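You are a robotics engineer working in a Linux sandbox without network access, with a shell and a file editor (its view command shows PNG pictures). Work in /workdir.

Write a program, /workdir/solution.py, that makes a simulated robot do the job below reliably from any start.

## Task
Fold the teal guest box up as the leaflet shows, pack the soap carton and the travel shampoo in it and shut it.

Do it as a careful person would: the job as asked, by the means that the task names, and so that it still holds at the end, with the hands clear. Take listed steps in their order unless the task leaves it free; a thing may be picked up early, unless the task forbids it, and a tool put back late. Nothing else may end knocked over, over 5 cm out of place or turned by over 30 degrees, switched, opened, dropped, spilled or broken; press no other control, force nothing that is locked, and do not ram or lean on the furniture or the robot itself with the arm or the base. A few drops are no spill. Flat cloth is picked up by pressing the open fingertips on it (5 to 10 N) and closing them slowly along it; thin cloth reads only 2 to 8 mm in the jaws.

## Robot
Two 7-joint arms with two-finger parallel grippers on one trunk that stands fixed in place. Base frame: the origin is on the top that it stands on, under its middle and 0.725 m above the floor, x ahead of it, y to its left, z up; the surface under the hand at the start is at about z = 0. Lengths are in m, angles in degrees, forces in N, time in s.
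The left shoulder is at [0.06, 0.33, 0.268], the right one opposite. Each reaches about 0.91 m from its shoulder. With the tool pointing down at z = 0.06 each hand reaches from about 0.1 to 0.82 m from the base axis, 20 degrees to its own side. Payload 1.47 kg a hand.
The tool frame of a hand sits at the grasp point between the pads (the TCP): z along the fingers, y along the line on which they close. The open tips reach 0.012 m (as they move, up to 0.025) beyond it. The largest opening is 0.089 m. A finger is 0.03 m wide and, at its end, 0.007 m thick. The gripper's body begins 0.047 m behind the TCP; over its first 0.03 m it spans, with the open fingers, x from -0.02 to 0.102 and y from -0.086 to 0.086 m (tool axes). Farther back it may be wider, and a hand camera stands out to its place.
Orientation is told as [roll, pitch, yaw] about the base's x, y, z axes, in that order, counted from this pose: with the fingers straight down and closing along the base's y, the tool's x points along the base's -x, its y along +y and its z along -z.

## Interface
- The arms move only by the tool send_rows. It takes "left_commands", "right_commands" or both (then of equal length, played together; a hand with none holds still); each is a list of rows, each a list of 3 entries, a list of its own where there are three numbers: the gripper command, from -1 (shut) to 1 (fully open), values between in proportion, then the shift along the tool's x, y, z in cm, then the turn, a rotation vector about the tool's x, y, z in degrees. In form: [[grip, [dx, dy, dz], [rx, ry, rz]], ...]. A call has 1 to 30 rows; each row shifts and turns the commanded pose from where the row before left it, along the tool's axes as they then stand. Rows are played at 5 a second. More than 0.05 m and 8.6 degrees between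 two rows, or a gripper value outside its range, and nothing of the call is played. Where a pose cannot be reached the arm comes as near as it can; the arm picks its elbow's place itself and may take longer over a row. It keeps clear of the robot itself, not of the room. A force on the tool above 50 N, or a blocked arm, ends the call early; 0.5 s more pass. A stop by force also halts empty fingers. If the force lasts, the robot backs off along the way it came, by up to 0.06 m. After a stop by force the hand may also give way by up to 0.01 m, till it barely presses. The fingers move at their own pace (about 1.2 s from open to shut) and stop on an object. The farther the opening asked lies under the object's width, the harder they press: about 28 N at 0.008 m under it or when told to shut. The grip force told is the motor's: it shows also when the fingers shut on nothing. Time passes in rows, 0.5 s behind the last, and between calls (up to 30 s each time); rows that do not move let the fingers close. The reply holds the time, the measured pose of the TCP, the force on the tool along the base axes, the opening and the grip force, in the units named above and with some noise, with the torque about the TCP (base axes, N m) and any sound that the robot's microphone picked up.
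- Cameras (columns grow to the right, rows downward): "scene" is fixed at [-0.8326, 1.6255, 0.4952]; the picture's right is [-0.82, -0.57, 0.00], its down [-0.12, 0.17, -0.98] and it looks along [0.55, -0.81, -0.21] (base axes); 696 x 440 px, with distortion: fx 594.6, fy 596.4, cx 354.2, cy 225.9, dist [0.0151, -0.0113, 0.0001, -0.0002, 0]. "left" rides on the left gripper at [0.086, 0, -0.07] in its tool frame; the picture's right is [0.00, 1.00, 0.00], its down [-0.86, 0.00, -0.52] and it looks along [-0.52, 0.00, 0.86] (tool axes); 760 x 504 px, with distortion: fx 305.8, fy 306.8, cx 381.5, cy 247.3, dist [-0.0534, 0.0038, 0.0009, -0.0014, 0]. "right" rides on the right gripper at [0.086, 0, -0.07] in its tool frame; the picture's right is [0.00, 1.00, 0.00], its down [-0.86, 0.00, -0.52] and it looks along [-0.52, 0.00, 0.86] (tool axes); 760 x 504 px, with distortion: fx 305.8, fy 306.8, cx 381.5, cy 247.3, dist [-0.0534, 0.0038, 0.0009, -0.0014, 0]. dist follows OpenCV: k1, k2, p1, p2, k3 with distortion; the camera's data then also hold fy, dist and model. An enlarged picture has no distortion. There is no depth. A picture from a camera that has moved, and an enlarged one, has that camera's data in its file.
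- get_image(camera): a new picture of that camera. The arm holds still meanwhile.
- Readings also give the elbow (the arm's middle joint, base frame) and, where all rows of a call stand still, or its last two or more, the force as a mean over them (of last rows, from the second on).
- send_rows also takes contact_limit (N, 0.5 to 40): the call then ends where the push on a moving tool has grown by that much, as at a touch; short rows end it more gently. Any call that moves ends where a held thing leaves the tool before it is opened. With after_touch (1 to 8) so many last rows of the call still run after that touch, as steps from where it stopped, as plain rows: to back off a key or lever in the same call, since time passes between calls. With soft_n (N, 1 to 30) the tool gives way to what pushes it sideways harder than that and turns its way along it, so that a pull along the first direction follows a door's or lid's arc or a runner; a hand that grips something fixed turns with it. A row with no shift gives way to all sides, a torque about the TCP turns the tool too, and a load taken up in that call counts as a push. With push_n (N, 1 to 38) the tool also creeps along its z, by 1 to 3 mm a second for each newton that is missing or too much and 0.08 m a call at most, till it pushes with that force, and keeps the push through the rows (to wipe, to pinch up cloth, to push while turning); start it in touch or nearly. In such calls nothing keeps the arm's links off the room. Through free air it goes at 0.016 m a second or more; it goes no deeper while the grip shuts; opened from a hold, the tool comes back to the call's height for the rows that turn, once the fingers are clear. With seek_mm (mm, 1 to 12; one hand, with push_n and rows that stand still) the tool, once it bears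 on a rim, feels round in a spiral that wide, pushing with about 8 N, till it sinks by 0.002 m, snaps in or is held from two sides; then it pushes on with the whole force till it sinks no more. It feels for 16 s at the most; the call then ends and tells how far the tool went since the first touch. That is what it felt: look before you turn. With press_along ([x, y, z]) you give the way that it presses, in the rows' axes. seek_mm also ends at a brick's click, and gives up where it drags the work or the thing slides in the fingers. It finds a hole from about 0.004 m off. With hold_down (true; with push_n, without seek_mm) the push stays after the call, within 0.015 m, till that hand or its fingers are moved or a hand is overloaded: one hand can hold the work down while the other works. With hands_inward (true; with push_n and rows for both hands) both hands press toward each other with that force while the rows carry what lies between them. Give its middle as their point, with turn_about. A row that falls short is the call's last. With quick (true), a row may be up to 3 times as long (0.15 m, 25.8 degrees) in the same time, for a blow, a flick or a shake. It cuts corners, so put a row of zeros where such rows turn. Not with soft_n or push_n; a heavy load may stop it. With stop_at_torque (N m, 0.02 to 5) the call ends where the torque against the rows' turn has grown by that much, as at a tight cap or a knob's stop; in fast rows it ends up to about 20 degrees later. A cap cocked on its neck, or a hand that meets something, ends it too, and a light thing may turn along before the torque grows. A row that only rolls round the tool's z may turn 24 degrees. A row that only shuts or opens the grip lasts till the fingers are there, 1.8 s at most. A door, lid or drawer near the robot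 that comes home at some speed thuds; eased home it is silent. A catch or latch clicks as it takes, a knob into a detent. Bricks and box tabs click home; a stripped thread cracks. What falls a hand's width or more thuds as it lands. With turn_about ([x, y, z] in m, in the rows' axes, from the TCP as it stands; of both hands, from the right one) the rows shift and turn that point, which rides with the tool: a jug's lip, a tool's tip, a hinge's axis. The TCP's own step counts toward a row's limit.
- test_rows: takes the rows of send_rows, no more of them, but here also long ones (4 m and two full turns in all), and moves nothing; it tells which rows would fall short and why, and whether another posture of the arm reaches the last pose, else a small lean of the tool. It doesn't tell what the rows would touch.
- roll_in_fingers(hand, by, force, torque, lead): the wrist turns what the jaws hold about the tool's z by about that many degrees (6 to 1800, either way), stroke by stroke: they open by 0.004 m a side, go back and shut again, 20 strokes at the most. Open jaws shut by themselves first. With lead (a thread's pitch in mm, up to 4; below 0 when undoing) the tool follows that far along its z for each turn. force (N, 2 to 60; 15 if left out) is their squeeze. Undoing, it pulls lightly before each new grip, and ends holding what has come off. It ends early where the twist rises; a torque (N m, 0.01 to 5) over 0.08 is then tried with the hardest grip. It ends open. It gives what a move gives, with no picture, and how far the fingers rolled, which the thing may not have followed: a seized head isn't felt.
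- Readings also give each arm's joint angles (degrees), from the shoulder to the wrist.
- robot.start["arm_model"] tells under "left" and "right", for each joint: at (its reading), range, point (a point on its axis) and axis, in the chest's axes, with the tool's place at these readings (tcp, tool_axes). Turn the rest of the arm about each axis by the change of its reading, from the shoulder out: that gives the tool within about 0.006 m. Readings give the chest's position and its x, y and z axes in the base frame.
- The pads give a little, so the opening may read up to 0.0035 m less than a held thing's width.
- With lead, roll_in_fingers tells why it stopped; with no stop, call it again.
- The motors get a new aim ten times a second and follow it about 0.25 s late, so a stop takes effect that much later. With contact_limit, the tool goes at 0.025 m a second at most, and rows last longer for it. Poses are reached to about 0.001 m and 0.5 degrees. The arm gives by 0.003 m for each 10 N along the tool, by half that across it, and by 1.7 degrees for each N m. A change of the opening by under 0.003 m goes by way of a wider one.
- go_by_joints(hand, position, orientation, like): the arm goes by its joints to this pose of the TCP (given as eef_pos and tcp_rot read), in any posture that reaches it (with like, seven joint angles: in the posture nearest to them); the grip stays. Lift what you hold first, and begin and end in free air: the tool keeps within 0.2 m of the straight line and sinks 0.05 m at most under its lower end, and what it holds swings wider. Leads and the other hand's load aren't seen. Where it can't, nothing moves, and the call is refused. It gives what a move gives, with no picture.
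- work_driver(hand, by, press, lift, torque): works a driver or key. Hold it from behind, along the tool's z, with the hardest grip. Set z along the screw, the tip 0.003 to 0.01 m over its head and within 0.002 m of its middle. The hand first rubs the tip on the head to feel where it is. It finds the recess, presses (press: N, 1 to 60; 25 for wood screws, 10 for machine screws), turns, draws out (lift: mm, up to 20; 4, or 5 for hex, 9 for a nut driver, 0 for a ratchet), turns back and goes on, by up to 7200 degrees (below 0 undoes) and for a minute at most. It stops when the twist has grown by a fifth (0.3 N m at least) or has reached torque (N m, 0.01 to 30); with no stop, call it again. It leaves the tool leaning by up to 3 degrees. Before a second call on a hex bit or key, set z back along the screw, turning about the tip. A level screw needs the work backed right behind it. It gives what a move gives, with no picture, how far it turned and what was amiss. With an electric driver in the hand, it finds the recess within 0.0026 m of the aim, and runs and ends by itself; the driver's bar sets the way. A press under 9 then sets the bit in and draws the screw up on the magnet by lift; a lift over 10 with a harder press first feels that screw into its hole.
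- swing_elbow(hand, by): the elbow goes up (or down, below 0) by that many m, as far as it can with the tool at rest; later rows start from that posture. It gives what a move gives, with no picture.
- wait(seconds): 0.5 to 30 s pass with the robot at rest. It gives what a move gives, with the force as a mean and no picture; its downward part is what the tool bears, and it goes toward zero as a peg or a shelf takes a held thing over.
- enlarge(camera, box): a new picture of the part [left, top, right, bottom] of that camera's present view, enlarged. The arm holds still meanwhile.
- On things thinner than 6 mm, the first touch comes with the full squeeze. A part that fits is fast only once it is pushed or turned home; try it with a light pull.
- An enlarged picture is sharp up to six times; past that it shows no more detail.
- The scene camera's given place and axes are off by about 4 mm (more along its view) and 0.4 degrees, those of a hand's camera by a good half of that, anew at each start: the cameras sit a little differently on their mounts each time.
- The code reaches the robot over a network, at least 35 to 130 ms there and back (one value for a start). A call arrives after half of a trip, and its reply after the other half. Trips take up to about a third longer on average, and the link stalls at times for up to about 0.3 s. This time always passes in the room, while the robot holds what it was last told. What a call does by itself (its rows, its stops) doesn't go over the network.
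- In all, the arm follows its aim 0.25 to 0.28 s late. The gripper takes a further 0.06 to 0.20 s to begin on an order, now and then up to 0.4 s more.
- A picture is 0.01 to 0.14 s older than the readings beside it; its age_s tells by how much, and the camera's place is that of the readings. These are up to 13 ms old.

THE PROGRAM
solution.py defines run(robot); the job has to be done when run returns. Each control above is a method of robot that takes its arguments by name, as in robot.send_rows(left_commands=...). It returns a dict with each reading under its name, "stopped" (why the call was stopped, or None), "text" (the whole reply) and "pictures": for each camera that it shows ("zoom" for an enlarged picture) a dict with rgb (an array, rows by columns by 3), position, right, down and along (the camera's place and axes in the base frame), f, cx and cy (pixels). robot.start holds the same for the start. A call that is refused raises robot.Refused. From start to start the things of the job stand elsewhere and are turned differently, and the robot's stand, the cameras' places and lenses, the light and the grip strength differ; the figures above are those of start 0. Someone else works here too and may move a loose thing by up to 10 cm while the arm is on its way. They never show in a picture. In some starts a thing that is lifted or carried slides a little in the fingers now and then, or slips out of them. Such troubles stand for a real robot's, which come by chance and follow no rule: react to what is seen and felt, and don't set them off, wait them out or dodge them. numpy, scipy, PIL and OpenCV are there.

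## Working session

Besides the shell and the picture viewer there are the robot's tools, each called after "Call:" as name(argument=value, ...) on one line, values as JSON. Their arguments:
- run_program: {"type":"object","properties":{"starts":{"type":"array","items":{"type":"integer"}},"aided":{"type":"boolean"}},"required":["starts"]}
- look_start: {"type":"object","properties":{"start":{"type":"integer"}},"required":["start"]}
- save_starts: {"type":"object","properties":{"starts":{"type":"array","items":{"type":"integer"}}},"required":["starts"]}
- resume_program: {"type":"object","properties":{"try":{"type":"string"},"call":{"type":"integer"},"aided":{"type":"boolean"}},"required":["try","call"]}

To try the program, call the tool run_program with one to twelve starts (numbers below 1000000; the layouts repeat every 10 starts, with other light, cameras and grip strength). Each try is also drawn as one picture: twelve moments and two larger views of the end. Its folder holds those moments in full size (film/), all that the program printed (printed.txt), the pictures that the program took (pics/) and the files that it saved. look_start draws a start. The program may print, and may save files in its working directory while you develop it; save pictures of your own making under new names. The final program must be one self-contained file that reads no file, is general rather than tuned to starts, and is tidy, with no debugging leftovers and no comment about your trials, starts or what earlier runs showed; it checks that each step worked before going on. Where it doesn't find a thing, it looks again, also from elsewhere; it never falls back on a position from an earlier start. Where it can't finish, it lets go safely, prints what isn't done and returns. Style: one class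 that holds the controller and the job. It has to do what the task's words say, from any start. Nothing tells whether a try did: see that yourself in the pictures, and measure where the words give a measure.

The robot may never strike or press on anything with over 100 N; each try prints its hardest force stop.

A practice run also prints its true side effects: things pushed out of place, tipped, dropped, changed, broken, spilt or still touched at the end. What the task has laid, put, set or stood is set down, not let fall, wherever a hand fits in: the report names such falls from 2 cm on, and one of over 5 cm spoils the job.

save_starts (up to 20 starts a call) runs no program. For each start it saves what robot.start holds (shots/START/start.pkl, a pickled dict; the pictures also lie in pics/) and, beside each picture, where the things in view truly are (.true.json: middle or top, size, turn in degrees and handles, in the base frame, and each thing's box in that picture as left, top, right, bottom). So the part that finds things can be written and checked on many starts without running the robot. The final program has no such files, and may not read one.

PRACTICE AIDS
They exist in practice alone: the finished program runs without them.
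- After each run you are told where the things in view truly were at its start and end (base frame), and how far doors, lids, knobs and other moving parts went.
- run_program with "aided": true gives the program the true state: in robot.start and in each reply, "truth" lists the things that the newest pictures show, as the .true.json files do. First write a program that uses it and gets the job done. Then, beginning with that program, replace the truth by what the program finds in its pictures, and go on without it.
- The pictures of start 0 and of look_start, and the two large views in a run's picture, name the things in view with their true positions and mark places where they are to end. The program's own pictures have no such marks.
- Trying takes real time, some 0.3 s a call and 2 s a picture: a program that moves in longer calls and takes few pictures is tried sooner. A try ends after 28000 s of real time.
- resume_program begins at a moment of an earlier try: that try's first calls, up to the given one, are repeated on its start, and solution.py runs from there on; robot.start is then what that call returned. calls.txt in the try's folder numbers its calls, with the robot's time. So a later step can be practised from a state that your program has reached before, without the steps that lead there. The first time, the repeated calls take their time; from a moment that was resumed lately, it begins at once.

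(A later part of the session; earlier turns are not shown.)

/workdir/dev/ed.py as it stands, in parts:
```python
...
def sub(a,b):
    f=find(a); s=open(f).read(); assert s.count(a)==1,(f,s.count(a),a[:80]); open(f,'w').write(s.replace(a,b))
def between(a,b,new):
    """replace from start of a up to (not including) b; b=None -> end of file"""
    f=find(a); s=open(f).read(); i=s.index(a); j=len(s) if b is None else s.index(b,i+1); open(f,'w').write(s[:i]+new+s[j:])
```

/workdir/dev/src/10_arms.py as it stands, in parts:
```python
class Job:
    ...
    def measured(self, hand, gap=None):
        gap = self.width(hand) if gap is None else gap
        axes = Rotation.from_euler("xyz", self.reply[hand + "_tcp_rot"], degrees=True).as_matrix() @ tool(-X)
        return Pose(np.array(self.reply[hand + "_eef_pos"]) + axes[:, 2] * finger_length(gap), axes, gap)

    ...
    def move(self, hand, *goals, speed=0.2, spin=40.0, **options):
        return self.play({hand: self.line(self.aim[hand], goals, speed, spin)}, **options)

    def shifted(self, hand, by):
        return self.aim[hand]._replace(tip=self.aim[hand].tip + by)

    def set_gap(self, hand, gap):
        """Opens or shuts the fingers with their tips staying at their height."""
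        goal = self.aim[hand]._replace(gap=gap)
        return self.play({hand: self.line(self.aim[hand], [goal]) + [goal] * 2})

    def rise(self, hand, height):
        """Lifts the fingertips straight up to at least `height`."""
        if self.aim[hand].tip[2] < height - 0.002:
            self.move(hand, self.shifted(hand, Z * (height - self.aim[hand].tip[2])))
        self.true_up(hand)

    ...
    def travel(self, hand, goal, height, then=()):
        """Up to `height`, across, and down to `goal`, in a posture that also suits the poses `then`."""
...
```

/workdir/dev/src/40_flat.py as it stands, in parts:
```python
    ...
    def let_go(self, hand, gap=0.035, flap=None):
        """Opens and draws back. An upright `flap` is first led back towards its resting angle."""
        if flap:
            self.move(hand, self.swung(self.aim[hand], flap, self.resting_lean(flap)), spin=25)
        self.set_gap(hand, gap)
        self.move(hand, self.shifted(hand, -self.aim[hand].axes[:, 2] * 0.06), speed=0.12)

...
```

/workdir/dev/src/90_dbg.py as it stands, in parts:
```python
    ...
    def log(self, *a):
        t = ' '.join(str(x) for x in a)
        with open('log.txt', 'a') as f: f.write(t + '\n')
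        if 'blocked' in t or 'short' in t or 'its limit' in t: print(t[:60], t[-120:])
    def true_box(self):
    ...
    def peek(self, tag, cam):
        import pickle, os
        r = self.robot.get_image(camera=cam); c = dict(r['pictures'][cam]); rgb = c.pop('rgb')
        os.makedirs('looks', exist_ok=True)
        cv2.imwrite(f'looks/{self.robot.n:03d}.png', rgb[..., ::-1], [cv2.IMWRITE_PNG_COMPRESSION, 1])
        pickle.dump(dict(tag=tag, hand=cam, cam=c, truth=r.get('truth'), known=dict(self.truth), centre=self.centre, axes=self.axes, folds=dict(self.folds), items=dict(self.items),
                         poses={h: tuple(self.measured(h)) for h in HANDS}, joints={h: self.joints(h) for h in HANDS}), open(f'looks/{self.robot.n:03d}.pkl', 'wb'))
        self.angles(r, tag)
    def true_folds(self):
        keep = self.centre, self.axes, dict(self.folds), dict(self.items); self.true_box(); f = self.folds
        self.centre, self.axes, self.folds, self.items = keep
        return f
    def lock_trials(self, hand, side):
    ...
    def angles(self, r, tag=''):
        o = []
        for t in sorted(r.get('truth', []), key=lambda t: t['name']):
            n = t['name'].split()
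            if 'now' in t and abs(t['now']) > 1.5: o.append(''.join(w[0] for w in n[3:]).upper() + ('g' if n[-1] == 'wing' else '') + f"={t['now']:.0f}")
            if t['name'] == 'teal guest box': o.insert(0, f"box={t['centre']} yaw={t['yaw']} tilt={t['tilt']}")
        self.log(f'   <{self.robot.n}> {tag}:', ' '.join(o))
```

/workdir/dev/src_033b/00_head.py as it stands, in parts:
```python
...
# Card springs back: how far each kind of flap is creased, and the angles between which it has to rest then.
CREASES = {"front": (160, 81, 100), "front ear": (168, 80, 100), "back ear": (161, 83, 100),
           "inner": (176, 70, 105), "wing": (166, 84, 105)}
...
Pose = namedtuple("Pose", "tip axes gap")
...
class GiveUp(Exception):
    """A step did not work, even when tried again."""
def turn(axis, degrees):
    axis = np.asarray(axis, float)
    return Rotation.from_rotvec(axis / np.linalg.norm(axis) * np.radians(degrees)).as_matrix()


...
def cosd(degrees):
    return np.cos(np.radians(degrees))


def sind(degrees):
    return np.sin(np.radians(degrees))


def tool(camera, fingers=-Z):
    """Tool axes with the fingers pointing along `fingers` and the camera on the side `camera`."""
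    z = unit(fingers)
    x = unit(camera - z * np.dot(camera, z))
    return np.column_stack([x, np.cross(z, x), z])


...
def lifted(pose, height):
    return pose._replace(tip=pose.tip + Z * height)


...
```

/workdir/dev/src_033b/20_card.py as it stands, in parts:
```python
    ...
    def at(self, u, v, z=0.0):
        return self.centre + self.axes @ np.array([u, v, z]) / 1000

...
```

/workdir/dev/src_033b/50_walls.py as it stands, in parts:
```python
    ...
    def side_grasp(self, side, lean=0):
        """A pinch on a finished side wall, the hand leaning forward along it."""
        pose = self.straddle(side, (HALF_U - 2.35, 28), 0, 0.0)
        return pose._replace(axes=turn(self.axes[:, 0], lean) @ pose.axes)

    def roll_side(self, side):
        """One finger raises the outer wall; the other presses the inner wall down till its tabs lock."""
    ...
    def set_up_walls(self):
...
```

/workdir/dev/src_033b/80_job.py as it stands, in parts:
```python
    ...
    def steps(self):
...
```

```bash
cd /workdir; cat dev/src/50_walls.py dev/src/60_items.py dev/src/70_lid.py dev/src/80_job.py
```

```text
    # ------------------------------------------------------------------ setting up the walls

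    def ear_grasp(self, side, wall, lean, camera):
        """A pinch on a back ear with the back wall at the angle `wall` and the hand leaning forward."""
        tip = self.on_panel(("back ear", side), [side * 114.5, 85.3, CARD / 2], folds={"back": wall, ("back ear", side): 90}).tip
        return Pose(tip, turn(self.axes[:, 0], lean) @ tool(camera * self.axes[:, 1]), 0.0)

    def raise_back(self, side):
        """Swings the back wall up by its ears, hand over hand. The hand opposite `side` keeps hold."""
        first, second = HANDS[side < 0], HANDS[side > 0]
        start = np.clip(self.folds["back"], 0, 40)
        lower = [self.ear_grasp(side, wall, wall - 5, 1) for wall in np.linspace(start, 45, 10)]
        upper = [self.ear_grasp(-side, wall, wall - 63, -1) for wall in np.linspace(45, 90, 10)]
        self.make_room(first, self.at(0, 0))
        self.pinch(first, lower[0], lower, gap=0.035)
        self.move(first, *lower[1:], spin=20)
        self.folds.update(back=45.0, lid=-50.0)
        self.pinch(second, upper[0], upper, gap=0.035)
        self.let_go(first)
        self.rise(first, 0.12)
        self.move(second, *upper[1:], spin=20)
        self.folds.update(back=89.0, lid=-40.0)

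    def lift_side(self, side):
        """Creases an outer wall by its standing inner wall, so that a finger can get under it."""
        hand, name = HANDS[side < 0], ("outer", side)
        poses = []
        for angle in (self.folds[name], 10, 20, 30, 42, 42, 42, 30, 18):
            corner = self.on_panel(name, [side * 153.6, 0, CARD / 2], folds={name: angle}).tip
            axes = turn(self.axes[:, 1], -side * min(angle, 24)) @ tool(-self.axes[:, 1])
            poses.append(Pose(corner - axes[:, 2] * 0.029, axes, 0.0))
        self.pinch(hand, poses[0], poses, gap=0.04)
        self.move(hand, *poses[1:], spin=25)
        self.let_go(hand)
        self.folds[name] = 14.0

    def straddle(self, side, outer, lean, gap):
        """A pose over a side wall, given the outer fingertip's place (u, z) and the lean outward."""
        half = 500 * gap
        tip = self.at(side * (outer[0] - half * cosd(lean)), 0, outer[1] + half * sind(lean))
        return Pose(tip, turn(self.axes[:, 1], side * lean) @ tool(-self.axes[:, 1]), gap)

    def side_grasp(self, side, lean=0):
        """A pinch on a finished side wall, the hand leaning forward along it."""
        pose = self.straddle(side, (HALF_U - 2.35, 28), 0, 0.0)
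        return pose._replace(axes=turn(self.axes[:, 0], lean) @ pose.axes)

    def roll_side(self, side):
        """One finger raises the outer wall; the other presses the inner wall down till its tabs lock."""
        hand, raising = HANDS[side < 0], []
        for angle in np.linspace(12, 89, 14):
            lean = np.interp(angle, [12, 60], [15, 28])
            slope = max(angle, 90 - lean)
            u = HALF_U + WALL * cosd(angle) - 11 * cosd(slope) + 1.0
            z = CARD / 2 + WALL * sind(angle) - 11 * sind(slope)
            raising.append(self.straddle(side, (u, max(z, 3)), lean, OPEN))
        entry = [self.straddle(side, place, 15, OPEN) for place in ((172, 85), (172, 30), (160, 3))]
        closing = [self.straddle(side, (93, z), lean, gap) for z, lean, gap in
                   ((56, 33, OPEN), (56, 33, 0.046), (50, 16, 0.043), (43, 0, 0.039), (32, 0, 0.026), (28, 0, 0.014))]
        self.travel(hand, entry[0], 0.09, then=entry[1:] + raising + closing)
        self.move(hand, *entry[1:], speed=0.08)
        self.move(hand, *raising, speed=0.04)
        self.move(hand, *closing[:2], closing[1], speed=0.04, spin=20)
        self.peek('outer up', hand)  #dbg
        for pose in closing[2:]:  #dbg
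            if self.move(hand, pose, pose, speed=0.03, spin=20): break  #dbg
            self.peek('closing', hand)  #dbg
        self.move(hand, *[self.side_grasp(side)] * 4, speed=0.03)
        self.peek('shut', hand)  #dbg
        self.lock_trials(hand, side)  #dbg
        self.folds.update({("outer", side): 90.0, ("rim", side): 90.0, ("inner", side): 90.0})

    def set_up_walls(self):
        side = 1 if self.work_y >= 0 else -1
        first, second = HANDS[side < 0], HANDS[side > 0]
        self.raise_back(side)
        self.lift_side(side)
        self.roll_side(side)
        self.let_go(first, 0.03)
        self.look(first)
        holding = self.side_grasp(side, 20)._replace(gap=0.03)
        self.move(first, lifted(holding, 0.05), holding, speed=0.1)
        self.grip_card(first)
        self.let_go(second)
        self.lift_side(-side)
        self.roll_side(-side)
        for hand in (second, first):
            self.let_go(hand, 0.03)
        self.look(second)

    # ------------------------------------------------------------------ soap and shampoo

    def item_grasp(self, name, camera, lean):
        """A grasp across an item's width with the camera over one end, the hand leaning along the item."""
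        centre, yaw = self.items[name]
        along = turn(Z, yaw) @ X
        height = 0.011 if lean == 0 else 0.003 + FINGER / 2 * abs(sind(lean))
        return Pose(np.r_[centre[:2], height], turn(np.cross(Z, along), lean) @ tool(camera * along), ITEMS[name][1] + 0.03)

    def easiest_grasp(self, name):
        """The hand, and the camera's end and the lean as `item_grasp` takes them."""
        ways = [(hand, camera, lean) for hand in HANDS for camera in (1, -1) for lean in (0, 15, -15, 30, -30, 42, -42)]
        across = {hand: np.linalg.norm((self.items[name][0] - self.shoulder(hand))[:2]) for hand in HANDS}
        plans = []
        for way in sorted(ways, key=lambda way: abs(way[2]) + 100 * across[way[0]] + 100 * ((name, way) in self.no_good)):
            grasp = self.item_grasp(name, *way[1:])
            poses = [lifted(grasp, 0.09), grasp]
            merit = min(self.body_clearance(grasp) - 0.02, 0.7 - across[way[0]], self.body_clearance(poses[0]) - 0.02)
            if merit > -0.015:
                merit = min(merit, 0.004 - self.best_posture(way[0], poses)[0])
            else:
                merit -= 1
            plans.append((merit - 0.05 * ((name, way) in self.no_good), way))
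            if plans[-1][0] > 0:
                break
        return max(plans)[1]

    def pick(self, name):
        """Lifts an item. Returns the hand, the grasp and its lean."""
        hand, camera, lean = self.easiest_grasp(name)
        grasp = self.item_grasp(name, camera, lean)
        self.log('   <pick', name, hand, camera, lean)  #dbg
        self.make_room(hand, grasp.tip)
        try:
            self.travel(hand, lifted(grasp, 0.08), 0.1, then=[grasp])
        except Failed:
            self.no_good.append((name, (hand, camera, lean)))
            raise
        self.check_item(hand, name)
        grasp = self.item_grasp(name, camera, lean)
        self.move(hand, lifted(grasp, 0.04), grasp, speed=0.08)
        self.set_gap(hand, ITEMS[name][1] - 0.01)
        self.rise(hand, 0.05)
        self.check_held(hand, name)
        return hand, grasp, lean

    def check_held(self, hand, name):
        if self.width(hand) < ITEMS[name][1] - 0.007:
            raise Failed(f"the {name} is not in the fingers")

    def set_down(self, name, hand, pose, height):
        """Carries the held item at `height` to where the hand's pose is `pose`, and lets go once it stands."""
        pose = pose._replace(gap=self.aim[hand].gap)
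        self.make_room(hand, pose.tip)
        self.travel(hand, lifted(pose, height - pose.tip[2]), height, then=[pose])
        self.check_held(hand, name)
        self.peek('held', hand)  #dbg
        self.touch_down(hand, floor=pose.tip[2] - 0.004, speed=0.025)
        if self.measured(hand).tip[2] > pose.tip[2] + 0.008:
            raise Failed(f"the {name} met something on its way down")
        self.set_gap(hand, ITEMS[name][1] + 0.006)
        self.items[name] = np.r_[pose.tip[:2], ITEMS[name][2] / 2], heading(pose.axes[:, 0])
        self.rise(hand, 0.1)
        self.look(hand)

    def put_aside(self, name, hand, grasp):
        """Sets the held item down beside the work place, where nothing else lies."""
        taken = [(corner, 0.07) for corner in self.centre + self.corners() @ self.axes.T]
        taken += [(spot, 0.09) for spot in self.flat_spots()]
        taken += [(self.items[other][0], 0.14) for other in ITEMS if other != name]
        plans = []
        for y in np.arange(0.345, max(0.35, self.room[hand] - 0.1), 0.06):
            for bearing in (90, -90, 50, -50):
                place = np.array([0.29 - 0.015 * cosd(bearing), SIDE[hand] * y, grasp.tip[2]])
                pose = Pose(place, turn(Z, bearing - heading(grasp.axes[:, 0])) @ grasp.axes, grasp.gap)
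                free = min(np.linalg.norm((place - spot)[:2]) - margin for spot, margin in taken)
                crowding = self.best_posture(hand, [lifted(pose, 0.05), pose, lifted(pose, 0.09)])[0]
                plans.append((min(free, 0.0) - max(crowding, 0.0) - 0.02 * y - 0.005 * cosd(bearing), pose))
        self.set_down(name, hand, max(plans, key=lambda plan: plan[0])[1], 0.06)

    def in_the_way(self, name):
        return abs(self.items[name][0][1]) < 0.33 and self.items[name][0][0] > 0.08

    def clear_place(self):
        for name in ITEMS:
            self.repeat(lambda: self.put_aside(name, *self.pick(name)[:2]), lambda: not self.in_the_way(name),
                        f"the {name} could not be put aside")

    def packed(self, name):
        u, v, _ = 1000 * self.axes.T @ (self.items[name][0] - self.centre)
        return abs(u) < 60 and abs(v) < 30

    def pack_one(self, name):
        hand, grasp, lean = self.pick(name)
        if lean:
            return self.put_aside(name, hand, grasp)
        others = [self.axes[:, 0] @ (self.items[other][0] - self.centre) for other in ITEMS if self.packed(other)]
        side = -np.sign(others[0]) if others else SIDE[hand]
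        place = self.at(side * (55 - 500 * ITEMS[name][1]), 1.5, CARD + 1000 * grasp.tip[2])
        self.set_down(name, hand, Pose(place, tool(-self.axes[:, 1]), 0.0), 0.09)

    def pack(self):
        for name in ITEMS:
            self.repeat(lambda: self.pack_one(name), lambda: self.packed(name), f"the {name} could not be packed", tries=5)

    # ------------------------------------------------------------------ the lid

    def lid_lean(self):
        """How far the lid leans forward from upright."""
        return self.folds["back"] + self.folds["lid"] - 90

    def leaning(self, lean, tuck=0.0):
        return {"lid": 90 - self.folds["back"] + lean, "tuck": tuck}

    def tuck_grasp(self, side, lean=HELD, tuck=0.0):
        outward = 10 if self.room[HANDS[side < 0]] > 0.55 else 5
        axes = tool(side * X, -Y * cosd(outward) - side * X * sind(outward))
        return self.on_panel("tuck", [side * 57, 259, CARD / 2], axes, self.leaning(lean, tuck))

    def take_lid(self, side):
        """A finger behind the tuck flap's edge stands the lid up; then the hand pinches the flap."""
        hand, grasp, poses = HANDS[side < 0], self.tuck_grasp(side), []
        for lean in np.linspace(min(self.lid_lean(), -10) - 7, 0, 8):
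            gap = np.interp(lean, [-25, 0], [OPEN, 0.03])
            along = side * np.interp(lean, [-40, 0], [0 if self.room[hand] < 0.55 else 45, 45])
            edge = self.on_panel("tuck", [along, 284, 0], folds=self.leaning(lean)).tip
            poses.append(Pose(edge - self.axes[:, 1] * gap / 2 - Z * 0.023, tool(side * self.axes[:, 0]), gap))
        poses.append(grasp._replace(gap=0.02))
        self.make_room(hand, poses[0].tip, grasp.tip)
        self.travel(hand, poses[0], poses[0].tip[2] + 0.05, then=poses)
        self.move(hand, *poses[1:], speed=0.06)
        self.grip_card(hand)
        self.folds.update(self.leaning(HELD))

    def sweep_wing(self, name, angle):
        """Creases a wing of the held lid right round against it; past square the hand turns with it."""
        side, poses = name[1], []
        hand, hinge = HANDS[side < 0], self.on_panel("lid", [side * 82.5, 192, CARD / 2])
        outward, up, forward = (hinge.axes * [side, 1, 1]).T
        for reached in np.linspace(min(self.folds[name], 70) - 15, angle, 18):
            along = outward * cosd(reached) + forward * sind(reached)
            normal = outward * sind(reached) - forward * cosd(reached)
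            axes = tool(outward if reached < 90 else normal, -up)
            poses.append(Pose(hinge.tip + (30 * along + stand_off(normal @ axes[:, :2]) * normal) / 1000, axes, 0.0))
        outside = Pose(hinge.tip + outward * 0.06 + forward * 0.03, poses[0].axes, 0.0)
        self.travel(hand, poses[0], 0.18, then=poses)
        self.move(hand, *poses[1:], speed=0.06, spin=30)
        self.peek('swept', hand)  #dbg
        back = [pose for pose in poses[-2::-1] if np.dot(pose.axes[:, 0], outward) < 0.999]
        self.move(hand, *back, outside, speed=0.06, spin=30)
        self.rise(hand, 0.18)
        self.folds[name] = springs_back_to(angle)
        self.look(hand)

    def crease_lid_flaps(self):
        side = 1 if self.work_y >= 0 else -1
        first, second = HANDS[side < 0], HANDS[side > 0]
        self.overview(first)
        self.take_lid(side)
        self.crease_till_it_stays(("wing", -side), self.sweep_wing)
        creasing = [self.tuck_grasp(-side, HELD - (48 + HELD) * share, 86 * share) for share in np.linspace(0, 1, 10)]
        self.pinch(second, creasing[0], creasing, gap=0.035)
        self.let_go(first)
        self.crease_till_it_stays(("wing", side), self.sweep_wing)
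        self.make_room(second, creasing[-1].tip)
        self.move(second, *creasing[1:], creasing[-1], creasing[-1], speed=0.06, spin=20)
        self.peek('tuck', second)  #dbg
        self.move(second, self.tuck_grasp(-side, -42, 65), self.tuck_grasp(-side, -36, 45), speed=0.06, spin=20)
        self.let_go(second, 0.05)
        self.folds.update(self.leaning(-36, 44))
        self.overview(first)

    def lid_presser(self, side, lean):
        """Shut fingers behind the lid, or on it once it leans forward."""
        axes = turn(self.axes[:, 1], side * 12) @ tool(-self.axes[:, 1])
        if lean < 0:
            touch = self.on_panel("lid", [side * 50, 231, 0], folds=self.leaning(lean)).tip - Z * 0.02
        else:
            touch = self.on_panel("lid", [side * 50, 211, 0], folds=self.leaning(lean)).tip
        return Pose(touch + self.axes[:, 1] * FINGER / 2, axes, 0.0)

    def tuck_pusher(self, side, tuck):
        """Shut fingers whose narrow side meets the tuck flap's edge, with the lid ajar."""
        edge = self.on_panel("tuck", [side * 45, 284, 0], folds=self.leaning(AJAR, tuck)).tip
        lean = np.clip(38 - (tuck + AJAR - 90), 0, 25)
        axes = turn(self.axes[:, 1], side * 12) @ turn(self.axes[:, 0], -lean) @ tool(self.axes[:, 1])
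        overlap = min(0.014, edge[2] - 0.0635)
        return Pose(edge - axes[:, 0] * FINGER / 2 + axes[:, 2] * overlap, axes, 0.0)

    def shut_lid(self):
        """One hand lowers the lid; the other bends the tuck flap in behind the front wall."""
        side = 1 if self.work_y >= 0 else -1
        presser, pusher = HANDS[side < 0], HANDS[side > 0]
        lowering = [self.lid_presser(side, lean) for lean in np.linspace(min(self.lid_lean(), 0) - 10, AJAR, 14)]
        waiting = Pose(self.at(-side * 170, -110, 140), tool(self.axes[:, 1]), 0.0)
        self.travel(pusher, waiting, 0.14)
        self.travel(presser, lowering[0], 0.24, then=lowering + [self.lid_presser(side, 90)])
        self.move(presser, *lowering[1:], speed=0.06)
        self.folds.update(self.leaning(AJAR, self.folds["tuck"]))
        self.look(presser)
        bending = [self.tuck_pusher(-side, tuck) for tuck in np.linspace(self.folds["tuck"], 110, 12)]
        before = bending[0]._replace(tip=bending[0].tip - self.axes[:, 1] * 0.008)
        self.travel(pusher, before, 0.14, then=bending)
        self.move(pusher, *bending, bending[-1], speed=0.03, spin=20)
        self.peek('bent', presser)  #dbg
        self.move(presser, *[self.lid_presser(side, lean) for lean in (62, 66, 69)], speed=0.03)
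        self.peek('entered', presser)  #dbg
        self.move(pusher, self.shifted(pusher, -self.axes[:, 1] * 0.02 + Z * 0.01), speed=0.05)
        self.rise(pusher, 0.1)
        self.move(presser, *[self.lid_presser(side, lean) for lean in (76, 82, 87, 92)], speed=0.025, contact_limit=6)
        self.peek('pressed', presser)  #dbg
        self.rise(presser, 0.1)
        self.folds.update(self.leaning(90, 90))
        self.move(pusher, waiting)
        self.park(pusher)
        self.overview(presser)

    # ------------------------------------------------------------------ the job

    def repeat(self, action, done, trouble, tries=3):
        """Does `action` till `done()` holds, and stands back for a new look after each mishap."""
        for _ in range(tries):
            if done():
                return
            try:
                action()
            except Failed as mishap:
                print(f"Trying again: {mishap}.")
                self.recover()
        if not done():
            raise GiveUp(trouble)

    def recover(self):
        for hand in HANDS:
            self.resync(hand)
            if 0.0008 < self.width(hand) < 0.01:
                self.set_gap(hand, 0.035)
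            self.rise(hand, 0.1)

    def steps(self):
        return [("find the box, the soap and the shampoo", self.survey),
                ("clear the work place", self.clear_place),
                ("crease the front wall", self.crease_front_wall),
                ("crease the front ears", self.crease_front_ears),
                ("crease the back ears and the inner walls", self.crease_side_flaps),
                ("set up and lock the walls", self.set_up_walls),
                ("pack the soap and the shampoo", self.pack),
                ("crease the lid's flaps", self.crease_lid_flaps),
                ("shut the lid", self.shut_lid)]
```

```bash
cd /workdir; cat dev/src/90_dbg.py dev/e.py dev/build.py dev/lg.sh dev/ed.py; cat dev/fake.py
```

```text
    # ---- dev only
    def dbg_init(self):
        import time, pickle
        np.set_printoptions(precision=4, suppress=True, linewidth=200)
        self.t0 = time.time(); self.shots = []; self.truth = {}; self.verbose = True
        self.scene = self.robot.start.get('pictures', {}).get('scene'); self.press = ''
        job = self
        class Count:
            def __init__(s, r): s.r = r; s.start = r.start; s.Refused = r.Refused; s.n = 0
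            def __getattr__(s, k):
                f = getattr(s.r, k)
                def g(**kw):
                    s.n += 1; r = f(**kw); job.note(r); return r
                return g
        self.robot = Count(self.robot); self.note(self.robot.start)
    def note(self, r):
        for t in r.get('truth', []): self.truth[t['name'].replace('teal guest box ', '')] = t
        for l in r.get('text', '').split('\n'):
            if l.startswith('hardest press') and l != self.press: self.press = l; print('!!!!', l)
    def dbg_row(self, paths, options):
        import time, sys
        f = sys._getframe(1); names = []
        while f and len(names) < 3:
            if f.f_code.co_name not in ('play', 'move', '<lambda>', 'run'): names.append(f.f_code.co_name)
            f = f.f_back
            if f and f.f_code.co_name == 'run': break
        for h in paths:
            m = self.measured(h, self.aim[h].gap); e = 1000 * (m.tip - self.aim[h].tip)
            ea = np.degrees(np.linalg.norm(Rotation.from_matrix(m.axes.T @ self.aim[h].axes).as_rotvec()))
            loc = '' if self.centre is None else np.round(1000 * self.axes.T @ (m.tip - self.centre), 1)
            c = self.crowding(h, self.joints(h))
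            self.log(f"[{self.robot.n} {self.reply['clock']:.0f}s] {'<'.join(names)} {h[0]} p={m.tip.round(3)} b={loc} e={e.round(1)}/{ea:.0f} F={self.reply[h+'_ft_force']} w={1000*self.width(h):.1f}"
                  + (f" CROWD{c.argmax()}={c.max():.3f}" if c.max() > 0.004 and c.argmax() < 9 else '') + f" j={self.joints(h).round().astype(int)}" , (self.reply['stopped'] or '').replace('the force on the tool changed by as much as was asked', 'touch').split(';')[0].split('(the read')[0][11:90],
                  *[l for l in self.reply['text'].split('\n') if any(w in l for w in ('sound', 'short', 'heard', 'click'))])
    def log(self, *a):
        t = ' '.join(str(x) for x in a)
        with open('log.txt', 'a') as f: f.write(t + '\n')
        if 'blocked' in t or 'short' in t or 'its limit' in t: print(t[:60], t[-120:])
    def true_box(self):
        if FAKE: return
        t = self.truth['teal guest box']; self.set_frame(t['centre'], t['yaw'])
        for k, n in (('soap', 'soap carton'), ('shampoo', 'travel shampoo')):
            if n in self.truth: self.items[k] = np.array(self.truth[n]['centre']), self.truth[n]['yaw']
        names = {'front wall': 'front', 'back wall': 'back', 'lid': 'lid', 'tuck flap': 'tuck'}
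        for w, s in (('left', -1), ('right', 1)):
            for a, b in (('front ear',) * 2, ('back ear',) * 2, ('outer wall', 'outer'), ('wall top', 'rim'), ('inner wall', 'inner'), ('lid wing', 'wing')): names[w + ' ' + a] = (b, s)
        for n, k in names.items():
            if n in self.truth: self.folds[k] = self.truth[n]['now']
    def look(self, hand):
        import sys
        f = sys._getframe(1); tag = f.f_code.co_name
        if tag in ('check_box', 'check_item', 'overview'): tag += '<' + f.f_back.f_code.co_name
        self.peek(tag, hand); self.true_box()
    def peek(self, tag, cam):
        import pickle, os
        r = self.robot.get_image(camera=cam); c = dict(r['pictures'][cam]); rgb = c.pop('rgb')
        os.makedirs('looks', exist_ok=True)
        cv2.imwrite(f'looks/{self.robot.n:03d}.png', rgb[..., ::-1], [cv2.IMWRITE_PNG_COMPRESSION, 1])
        pickle.dump(dict(tag=tag, hand=cam, cam=c, truth=r.get('truth'), known=dict(self.truth), centre=self.centre, axes=self.axes, folds=dict(self.folds), items=dict(self.items),
                         poses={h: tuple(self.measured(h)) for h in HANDS}, joints={h: self.joints(h) for h in HANDS}), open(f'looks/{self.robot.n:03d}.pkl', 'wb'))
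        self.angles(r, tag)
    def true_folds(self):
        keep = self.centre, self.axes, dict(self.folds), dict(self.items); self.true_box(); f = self.folds
        self.centre, self.axes, self.folds, self.items = keep
        return f
    def lock_trials(self, hand, side):
        def locked():
            self.set_gap(hand, 0.022); self.peek('opened', hand); f = self.true_folds()
            return min(f['rim', side], f['inner', side], f['outer', side]) > 78 and f['rim', side] + f['inner', side] + f['outer', side] > 264
        g = self.side_grasp(side)
        if locked(): return
        self.move(hand, lifted(g, 0.006)._replace(gap=0.022)); self.set_gap(hand, 0.003)
        self.move(hand, lifted(g, -0.002)._replace(gap=0.003), speed=0.01); self.peek('pulled light', hand)
        if locked(): return print('LOCK by light pull')
        self.move(hand, lifted(g, -0.02)._replace(gap=0.022)); self.set_gap(hand, 0.0); self.peek('low pinch', hand)
        if locked(): return print('LOCK by low pinch')
        self.move(hand, lifted(g, 0.004)._replace(gap=0.022)); self.set_gap(hand, 0.0)
        self.move(hand, lifted(g, -0.006), speed=0.01); self.peek('pulled hard', hand)
        if locked(): return print('LOCK by hard pull')
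        print('NO LOCK')
    def angles(self, r, tag=''):
        o = []
        for t in sorted(r.get('truth', []), key=lambda t: t['name']):
            n = t['name'].split()
            if 'now' in t and abs(t['now']) > 1.5: o.append(''.join(w[0] for w in n[3:]).upper() + ('g' if n[-1] == 'wing' else '') + f"={t['now']:.0f}")
            if t['name'] == 'teal guest box': o.insert(0, f"box={t['centre']} yaw={t['yaw']} tilt={t['tilt']}")
        self.log(f'   <{self.robot.n}> {tag}:', ' '.join(o))

import os, re, sys, traceback
def run(robot):
    m = re.search(r'start(\d+)', os.getcwd()); start = int(m[1]) if m else 0
    CREASES['front'] = ({7: 151, 17: 157, 27: 169, 2: 157, 0: 160, 3: 157, 9: 160, 8: 154}.get(start, 163), 76, 100)
    CREASES['front ear'] = (168, 70, 100); CREASES['wing'] = (166, 75, 100); CREASES['back ear'] = (161, 78, 100)
    j = Job(robot); j.true_box()
    try:
        for what, f in j.steps():
            f(); j.log('   <%d> DONE' % j.robot.n, what); last = what
    except Exception as e:
        j.log(traceback.format_exc()); print('FAILED', what, j.robot.n, repr(e))
#!/usr/bin/env python3
"""build.py main.py : dev build;  build.py --final : final build"""
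import sys,glob,os
os.chdir('/workdir')
final=sys.argv[1]=='--final'
out=''
for f in sorted(glob.glob('dev/src/[0-8]*.py')): out+=open(f).read()
if final:
    out=''.join(l for l in out.splitlines(True) if not l.rstrip().endswith('#dbg'))
    out=out.rstrip('\n')+'\n\n\ndef run(robot):\n    Job(robot).do()\n'
else:
    out+=open('dev/src/90_dbg.py').read()+'\nFAKE = False\n'+open(sys.argv[1]).read()
open('solution.py','w').write(out); compile(out,'solution.py','exec'); print(len(out.splitlines()),'lines')
#!/bin/bash
# lg.sh RUN FROM TO [grep -v pattern]; env J=1 keeps joints, P=1 keeps p
L=/workdir/runs/$1/log.txt
awk -v a=$2 -v b=$3 '{s=$0; if(s ~ /^ *[\[<][0-9]/){sub(/^ *[\[<]/,"",s); n=s+0} if(n>=a&&n<=b)print}' $L | if [ -z "$P" ]; then sed 's/p=\[[^]]*\] //'; else sed 's/ b=\[[^]]*\]//'; fi | if [ -z "$J" ]; then sed 's/ j=\[[^]]*\]//'; else cat; fi | sed 's/<once//; s/<repeat//; s/<set_up_walls//; s/^\[\([0-9]*\) [0-9]*s\]/\1/; s/  */ /g; s/, /,/g; s/\[ /[/g; s/ \]/]/g' | grep -v "${4:-ZZZ}" | cut -c1-${W:-170}
import glob
def find(a):
    fs=[f for f in sorted(glob.glob('/workdir/dev/src/*.py')) if a in open(f).read()]
    assert len(fs)==1,(fs,a[:80]); return fs[0]
def sub(a,b):
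    f=find(a); s=open(f).read(); assert s.count(a)==1,(f,s.count(a),a[:80]); open(f,'w').write(s.replace(a,b))
def between(a,b,new):
    """replace from start of a up to (not including) b; b=None -> end of file"""
    f=find(a); s=open(f).read(); i=s.index(a); j=len(s) if b is None else s.index(b,i+1); open(f,'w').write(s[:i]+new+s[j:])
"""Kinematic stand-in: runs solution.py on predictions only; reports crowding, hand clearance."""
import pickle,sys,types,os,json,glob,time,numpy as np
from scipy.spatial.transform import Rotation as Rot
def truth(start):
    seen={}
    for f in glob.glob(f'/workdir/shots/{start}/pics/*.true.json'):
        d=json.load(open(f))
        for t in d.get('things',d): seen[t['name']]=t
    seen.setdefault('travel shampoo',dict(centre=[0.084,-0.207,0.011],yaw=100.))
    return seen
# hand outline boxes in tool frame from the shut tip: (x0,x1,y,z0,z1)
def hand_points(pose,m):
    g=pose.gap/2; t=m.tcp_of(pose); P=[]
    for x0,x1,y,z0,z1 in ((-15,15,1000*g+12,-17,20),(-15,15,52+760*g,-52,-37),(-21,21,50,-90,-52),(-37,37,45,-150,-90),(75,110,25,-102,-62),(-58,-35,22,-122,-75),(-43,43,43,-290,-150)):
        for x in np.linspace(x0,x1,4):
            for yy in np.linspace(-y,y,6):
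                for z in np.linspace(z0,z1,3 if z1-z0<70 else 7):
                    k=min(1,y/np.hypot(x,yy)) if z1<=-90 and x0==-x1 else 1; P.append((x*k,yy*k,z))
    return t+np.array(P)/1000@pose.axes.T
class Fake:
    Refused=type('Refused',(Exception,),{})
    def __init__(s,start,m):
        s.start=pickle.load(open(f'/workdir/shots/{start}/start.pkl','rb')); s.m=m; s.t=0; s.k=None; s.notes={}
        s.k=m.Job(s); s.q={h:s.k.joints(h) for h in m.HANDS}; s.p={h:s.k.measured(h) for h in m.HANDS}; s.w={h:s.p[h].gap for h in m.HANDS}
    def where(s):
        f=sys._getframe(); n=[]
        while f:
            if f.f_code.co_filename=='solution.py' and f.f_code.co_name not in('play','move','g','run','once','repeat','<lambda>','crease_till_it_stays','by_joints'): n.append(f.f_code.co_name)
            f=f.f_back
        return '<'.join(n[:3])
    def note(s,k,v):
        k=(s.where(),k); s.notes[k]=max(s.notes.get(k,-9),v)
    def check(s,h):
        c=s.k.crowding(h,s.q[h])
        if c.max()>0.008: s.note(f'{h[0]} crowd{c.argmax()}',c.max())
        e=np.linalg.norm(s.k.chain(h,s.q[h])[0]-s.m.tcp_of(s.p[h]))
        if e>0.004: s.note(f'{h[0]} miss',e)
        if np.linalg.norm(s.p['left'].tip-s.p['right'].tip)<0.3:
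            from scipy.spatial import cKDTree
            d=cKDTree(hand_points(s.p['left'],s.m)).query(hand_points(s.p['right'],s.m))[0].min()
            if d<0.016: s.note('hands -dist',-d)
    def reply(s,stopped=None):
        r=dict(s.start); r['stopped']=stopped; r['text']=''; r['clock']=s.t
        for h in s.m.HANDS:
            r[h+'_eef_pos']=s.m.tcp_of(s.p[h]); r[h+'_tcp_rot']=Rot.from_matrix(s.p[h].axes@s.m.tool(-s.m.X).T).as_euler('xyz',degrees=True)
            w=s.p[h].gap; r[h+'_gripper_width']=0.002 if w<0.001 else w+0.008 if w in(0.042,0.032) or abs(w-0.042)<1e-6 or abs(w-0.032)<1e-6 else w
            r[h+'_joint angles']=s.q[h]; r[h+'_ft_force']=np.zeros(3)
        if 'press_against' in s.where():
            f=sys._getframe()
            while f.f_code.co_name!='press_against': f=f.f_back
            if f.f_locals['gone']>0.006: r[f.f_locals['hand']+'_ft_force']=-7*f.f_locals['direction']
        return r
    def send_rows(s,**kw):
        n=max(len(kw.get(h+'_commands',[])) for h in s.m.HANDS); assert 1<=n<=30
        for i in range(n):
            for h in s.m.HANDS:
                if h+'_commands' in kw:
                    g,d,r=kw[h+'_commands'][i]; assert np.linalg.norm(d)<=5 and np.linalg.norm(r)<=8.6,(d,r,s.where())
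                    p=s.p[h]; tcp=s.m.tcp_of(p)+p.axes@np.array(d)/100; ax=p.axes@Rot.from_rotvec(r,degrees=True).as_matrix(); gap=(g+1)/2*s.m.OPEN
                    s.p[h]=s.m.Pose(tcp+ax[:,2]*s.m.finger_length(gap),ax,gap); s.q[h]=s.k.solve(h,s.q[h],s.p[h],3); s.check(h)
        s.t+=0.2*n+0.65; return s.reply()
    def go_by_joints(s,hand,position,orientation,like):
        ax=Rot.from_euler('xyz',orientation,degrees=True).as_matrix()@s.m.tool(-s.m.X); gap=s.p[hand].gap; z0=s.p[hand].tip[2]
        goal=s.m.Pose(np.array(position)+ax[:,2]*s.m.finger_length(gap),ax,gap); q1=s.k.solve(hand,np.array(like),goal,6); q0=s.q[hand]
        for a in np.linspace(0,1,8)[1:]:
            s.q[hand]=q0+a*(q1-q0); t,f,_,_=s.k.chain(hand,s.q[hand]); s.p[hand]=s.m.Pose(t+f[:,2]*s.m.finger_length(gap),f,gap); s.check(hand)
            dip=min(z0,goal.tip[2])-s.p[hand].tip[2]
            if dip>0.012: s.note(hand[0]+' dip',dip)
        s.p[hand]=goal; s.t+=1+np.abs(q1-q0).max()/50; return s.reply()
def go(start):
    m=types.ModuleType('sol'); exec(compile(open('/workdir/solution.py').read(),'solution.py','exec'),m.__dict__); m.FAKE=True
    m.Job.peek=lambda *a:None; m.Job.look=lambda *a:None; m.Job.lock_trials=lambda *a:None
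    os.makedirs(f'/tmp/fake{start}',exist_ok=True); os.chdir(f'/tmp/fake{start}'); open('log.txt','w')
    r=Fake(start,m); j=m.Job(r); T=truth(start); j.set_frame(T['teal guest box']['centre'],T['teal guest box']['yaw'])
    j.items={k:(np.array(T[n]['centre']),T[n]['yaw']) for k,n in(('soap','soap carton'),('shampoo','travel shampoo'))}
    if hasattr(j,'survey_poses'): j.survey=lambda:None
    out=[]
    for what,f in j.steps():
        t0=time.process_time()
        try: f()
        except m.GiveUp as e: print('GIVEUP',what,e); break
        out.append(f'{r.t:.0f}')
    print(f'== {start} t=',' '.join(out),'calls',j.robot.n)
    print('  ',' '.join(l.strip() for l in open('log.txt') if '<carry' in l[:12] or '<pick' in l[:12]), 'drags',sum('touch_down<drag' in l for l in open('log.txt')))
    for (w,k),v in r.notes.items():
        if abs(v)>float(os.environ.get('TH',0.012)) or 'hands' in k: print('    ',w,k,f'{v:.3f}')
if __name__=='__main__':
    for a in sys.argv[1:]: go(int(a))
```

```bash
cd /workdir; grep -n "DONE" runs/034_start7/log.txt; grep "^   <" runs/034_start7/log.txt | sed -n '18,75p' | sed 's/box=\[[^]]*\] yaw=[^ ]* tilt=[^ ]*//' | cut -c1-170
```

```text
11:   <10> DONE find the box, the soap and the shampoo
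28:   <25> DONE clear the work place
70:   <65> DONE crease the front wall
126:   <119> DONE crease the front ears
221:   <211> DONE crease the back ears and the inner walls
294:    f(); j.log('   <%d> DONE' % j.robot.n, what); last = what
   <65> DONE crease the front wall
   <carry left 0.0088 4
   <74> check_box<pinch:  FW=82 LFE=-10 RFE=-10
   <81> carry:  FW=82 LFE=-10 RFE=-10
   <86> check_box<pinch:  FW=82 LFE=-10 RFE=-10
   <92> swept:  FW=90 LFE=-10 RFE=167
   <99> sweep_front_ear:  FW=81 LFE=-10 RFE=86
   <104> check_box<pinch:  FW=81 LFE=-10 RFE=86
   <111> swept:  FW=90 LFE=171 RFE=86
   <119> sweep_front_ear:  FW=81 LFE=88 RFE=86
   <119> DONE crease the front ears
   <121> check_box<fold_flap:  FW=81 LFE=88 RFE=86
   <137> pushed:  LFE=88 RBE=165 RFE=85
   <140> fold_flap:  LFE=88 RBE=89
   <142> check_box<fold_flap:  LFE=88 RBE=89
   <route right [0.001]
   <159> pushed:  FW=81 LFE=88 RBE=89 RFE=85 RIW=156 RWT=19
   <162> fold_flap:  FW=81 LFE=88 RBE=89 RFE=85 RIW=83
   <route right [0.001]
   <166> check_box<fold_flap:  LFE=88 RBE=89 RFE=85 RIW=83
   <182> pushed:  LBE=162 LFE=88 RBE=89 RFE=85 RIW=83
   <186> fold_flap:  LBE=85 RBE=89 RFE=85 RIW=83 RWT=6
   <188> check_box<fold_flap:  LBE=85 RBE=89 RFE=85 RIW=83 RWT=6
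   <204> pushed:  FW=81 LBE=85 LFE=88 LIW=156 LWT=23 RBE=89 RFE=85 RIW=83 RWT=6
   <208> fold_flap:  FW=81 LBE=85 LFE=88 LIW=83 LWT=8 RBE=89 RFE=85 RIW=83
   <211> DONE crease the back ears and the inner walls
   <215> check_box<pinch:  LFE=88 LIW=83 LWT=8 RBE=89 RFE=85 RIW=83 RWT=6
   <222> check_box<pinch:  BW=43 FW=81 LBE=85 LIW=83 L=-49 RBE=90 RFE=85 RIW=83 RWT=6
   <230> check_box<pinch:  BW=88 LBE=90 LFE=88 LIW=83 LWT=8 RBE=89 RFE=85 RIW=83 RWT=6
   <241> outer up:  BW=88 LBE=90 LFE=88 LIW=83 LWT=8 RBE=89 RFE=89 RIW=84 ROW=86 RWT=6
   <243> closing:  BW=88 LBE=91 LFE=88 LIW=83 LWT=8 RBE=89 RFE=89 RIW=91 ROW=87 RWT=7
   <245> closing:  BW=88 LBE=91 LFE=88 LIW=83 LWT=8 RBE=89 RFE=89 RIW=115 ROW=87 RWT=9
   <247> closing:  BW=87 LBE=91 LFE=88 LIW=83 LWT=8 RBE=90 RFE=90 RIW=133 ROW=90 RWT=14
   <250> shut:  BW=87 LBE=90 LFE=88 LIW=83 LWT=8 RBE=90 RFE=90 RIW=126 ROW=90 RWT=53
   <252> opened:  BW=87 LBE=90 LFE=88 LIW=83 LWT=8 RBE=90 RFE=90 RIW=124 ROW=90 RWT=41
   <256> pulled light:  BW=87 LBE=90 LFE=88 LIW=83 LWT=8 RBE=90 RFE=90 RIW=125 ROW=90 RWT=55
   <258> opened:  BW=87 LBE=89 LFE=88 LIW=83 LWT=8 RBE=90 RFE=90 RIW=123 ROW=90 RWT=42
   <261> low pinch:  BW=87 LBE=90 LFE=88 LIW=83 LWT=8 RBE=90 RFE=90 RIW=126 ROW=90 RWT=54
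   <263> opened:  BW=87 LBE=89 LFE=88 LIW=83 LWT=8 RBE=90 RFE=90 RIW=125 ROW=90 RWT=44
   <267> pulled hard:  BW=87 LBE=89 LFE=88 LIW=83 LWT=8 RBE=90 RFE=90 RIW=125 ROW=90 RWT=55
   <269> opened:  BW=86 LBE=88 LFE=88 LIW=83 LWT=8 RBE=90 RFE=90 RIW=124 ROW=90 RWT=42
   <272> set_up_walls:  BW=86 LBE=88 LFE=88 LIW=83 LWT=8 RBE=89 RFE=86 RIW=83 ROW=52 RWT=28
   <281> check_box<pinch:  BW=42 FW=82 LBE=85 LFE=87 LIW=82 LWT=8 RBE=89 RFE=81 RIW=40 RWT=53
```

```bash
cd /workdir/dev; cp -r src src_034; cat > /tmp/e1.py <<'EOF'
from ed import *
between('''        self.move(hand, *closing[:2], closing[1], speed=0.04, spin=20)
''','''    def set_up_walls(self):''','''        self.move(hand, *closing[:2], closing[1], speed=0.04, spin=20)
        self.move(hand, *closing[2:], *[self.side_grasp(side)] * 4, speed=0.03, spin=20)
        self.centre = self.centre + self.axes[:, 0] * (self.axes[:, 0] @ (self.measured(hand).tip - self.side_grasp(side).tip))
        self.peek('shut', hand)  #dbg
        self.lock_trials(hand, side)  #dbg
        self.folds.update({("outer", side): 90.0, ("rim", side): 90.0, ("inner", side): 90.0})

    def locking_pose(self, side, yaw, corner, height, gap=0.075):
        """One finger holds the inner wall at u = `corner`; as the hand turns, the other comes over the wall's top."""
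        outward, back = side * self.axes[:, 0], self.axes[:, 1]
        lean = np.degrees(np.arcsin((67 - height) / 75)) * min(1.0, yaw / 50)
        level = outward * cosd(yaw) + back * sind(yaw)
        inner = self.at(side * (corner - 15 * sind(yaw)), -19, height)
        return Pose(inner + (level * cosd(lean) + Z * sind(lean)) * gap / 2,
                    tool(outward * sind(yaw) - back * cosd(yaw), level * sind(lean) - Z * cosd(lean)), gap)

''')
between('''    def lock_trials(self, hand, side):''','''    def angles(self''','''    def lock_trials(self, hand, side):
        def locked():
            self.peek('eased', hand); f = self.true_folds()
            return min(f['rim', side], f['inner', side], f['outer', side]) > 78 and f['rim', side] + f['inner', side] + f['outer', side] > 264
        for n, (z, first, force) in enumerate(self.variants):
            self.log('   <variant', side, z, first, force)
            opening = [self.locking_pose(side, 0, 79, z, gap) for gap in np.arange(0.021, 0.0751, 0.006)]
            turning = [self.locking_pose(side, yaw, 79, z) for yaw in np.linspace(6, 72, 12)]
            if n == 0:
                self.set_gap(hand, 0.019)
                self.move(hand, *opening, speed=0.05)
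            else:
                self.move(hand, self.locking_pose(side, 72, 79, z))
                turning = []
            if turning: self.move(hand, *turning, speed=0.08)
            self.peek('turned', hand)
            self.move(hand, self.locking_pose(side, 72, first, z), speed=0.02); self.peek('flush', hand)
            self.move(hand, self.shifted(hand, -Z * 0.02), speed=0.01, contact_limit=force); self.peek('pressed', hand)
            a = self.aim[hand]; b = a.tip + a.axes[:, 1] * np.sign(a.axes[2, 1]) * a.gap / 2
            by = max(2, (87.5 - first) / 1.0); R = turn(Z, side * by)
            self.move(hand, Pose(b + R @ (a.tip - b), R @ a.axes, a.gap), spin=5); self.peek('swept', hand)
            self.move(hand, self.locking_pose(side, 72, 79, z), speed=0.03)
            if locked():
                print('LOCK', side, z, first, force); return
        print('NO LOCK'); raise GiveUp('no lock')
''')
sub('''        self.roll_side(side)
        self.let_go(first, 0.03)
''','''        self.roll_side(side)
        self.rise(first, 0.11)
''')
sub('''        self.move(first, lifted(holding, 0.05), holding, speed=0.1)
''','''        self.travel(first, lifted(holding, 0.05), 0.1, then=[holding])
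        self.move(first, holding, speed=0.1)
''')
sub('''        for hand in (second, first):
            self.let_go(hand, 0.03)
''','''        self.rise(second, 0.11)
        self.let_go(first, 0.03)
''')
sub('''"front": (160, 81, 100)''','''"front": (166, 80, 100)''')
EOF
python3 /tmp/e1.py
cat > e.py <<'EOF'
import os, re, sys, traceback
def run(robot):
    m = re.search(r'start(\d+)', os.getcwd()); start = int(m[1]) if m else 0
    CREASES['front'] = (166, 76, 100)
    CREASES['front ear'] = (168, 70, 100); CREASES['wing'] = (166, 75, 100); CREASES['back ear'] = (161, 78, 100)
    j = Job(robot); j.true_box()
    V = [(40, 86.5, 12), (31, 81, 12), (31, 86.5, 18), (40, 82, 18)]
    k = start // 10 % 4
    j.variants = V[k:] + V[:k]
    try:
        for what, f in j.steps():
            f(); j.log('   <%d> DONE' % j.robot.n, what); last = what
    except Exception as e:
        j.log(traceback.format_exc()); print('FAILED', what, j.robot.n, repr(e))
EOF
cd ..; python3 dev/build.py dev/e.py
sed -i 's/m.Job.peek=lambda \*a:None; m.Job.look=lambda \*a:None; m.Job.lock_trials=lambda \*a:None/m.Job.peek=lambda *a:None; m.Job.look=lambda *a:None; m.Job.variants=[(int(os.environ.get("ZA",40)),86.5,12)]; m.Job.true_folds=lambda s:{k:90 for k in s.folds}/' dev/fake.py
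(TH=0.008 python3 dev/fake.py 7 > /tmp/f1.txt &) ; ZA=31 TH=0.008 python3 dev/fake.py 3; cat /tmp/f1.txt
```

```text
1266 lines
== 3 t= 26 52 171 238 357 469 513 576 616 calls 318
   <pick soap right -1 0 <carry left -0.011300000000000004 21 <carry left 0.0088 4 <pick soap right 1 0 <pick shampoo right 1 0 drags 0
     travel<survey l crowd0 0.008
     lever<fold_flap<raise_a_handle hands -dist -0.013
     fold_flap<raise_a_handle<crease_front_wall hands -dist -0.011
     sweep_front_ear<crease_front_ears hands -dist -0.013
     fold_flap<crease_side_flaps hands -dist -0.016
     travel<pinch<raise_back l crowd1 0.010
== 7 t= 19 37 79 144 277 386 455 515 561 calls 279
   <pick soap right 1 42 <carry left 0.0088 4 <pick soap right 1 0 <pick shampoo left 1 -15 <pick shampoo left 1 0 drags 0
     sweep_front_ear<crease_front_ears hands -dist -0.013
     fold_flap<crease_side_flaps hands -dist -0.016
     pinch<crease_lid_flaps hands -dist -0.016
     set_gap<grip_card<pinch hands -dist -0.016
     set_gap<let_go<crease_lid_flaps hands -dist -0.016Traceback (most recent call last):
  File "/tmp/e1.py", line 1, in <module>
    from ed import *
ModuleNotFoundError: No module named 'ed'
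```

```bash
cd /workdir; export PYTHONPATH=/workdir/dev; python3 /tmp/e1.py && python3 dev/build.py dev/e.py
(TH=0.008 python3 dev/fake.py 7 > /tmp/f1.txt &) ; ZA=31 TH=0.008 python3 dev/fake.py 3; cat /tmp/f1.txt; grep -A8 "variant" /tmp/fake7/log.txt | cut -c1-220 | head -24
```

```text
1283 linesTraceback (most recent call last):
  File "/workdir/dev/fake.py", line 88, in <module>
    for a in sys.argv[1:]: go(int(a))
                           ~~^^^^^^^^
  File "/workdir/dev/fake.py", line 71, in go
    m=types.ModuleType('sol'); exec(compile(open('/workdir/solution.py').read(),'solution.py','exec'),m.__dict__); m.FAKE=True
                               ~~~~^^^^^^^^^^^^^^^^^^^^^^^^^^^^^^^^^^^^^^^^^^^^^^^^^^^^^^^^^^^^^^^^^^^^^^^^^^^^^^
  File "solution.py", line 8, in <module>
    import cv2
ModuleNotFoundError: No module named 'cv2'
Traceback (most recent call last):
  File "/workdir/dev/fake.py", line 88, in <module>
    for a in sys.argv[1:]: go(int(a))
                           ~~^^^^^^^^
  File "/workdir/dev/fake.py", line 71, in go
    m=types.ModuleType('sol'); exec(compile(open('/workdir/solution.py').read(),'solution.py','exec'),m.__dict__); m.FAKE=True
                               ~~~~^^^^^^^^^^^^^^^^^^^^^^^^^^^^^^^^^^^^^^^^^^^^^^^^^^^^^^^^^^^^^^^^^^^^^^^^^^^^^^
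  File "solution.py", line 8, in <module>
    import cv2
ModuleNotFoundError: No module named 'cv2'
```

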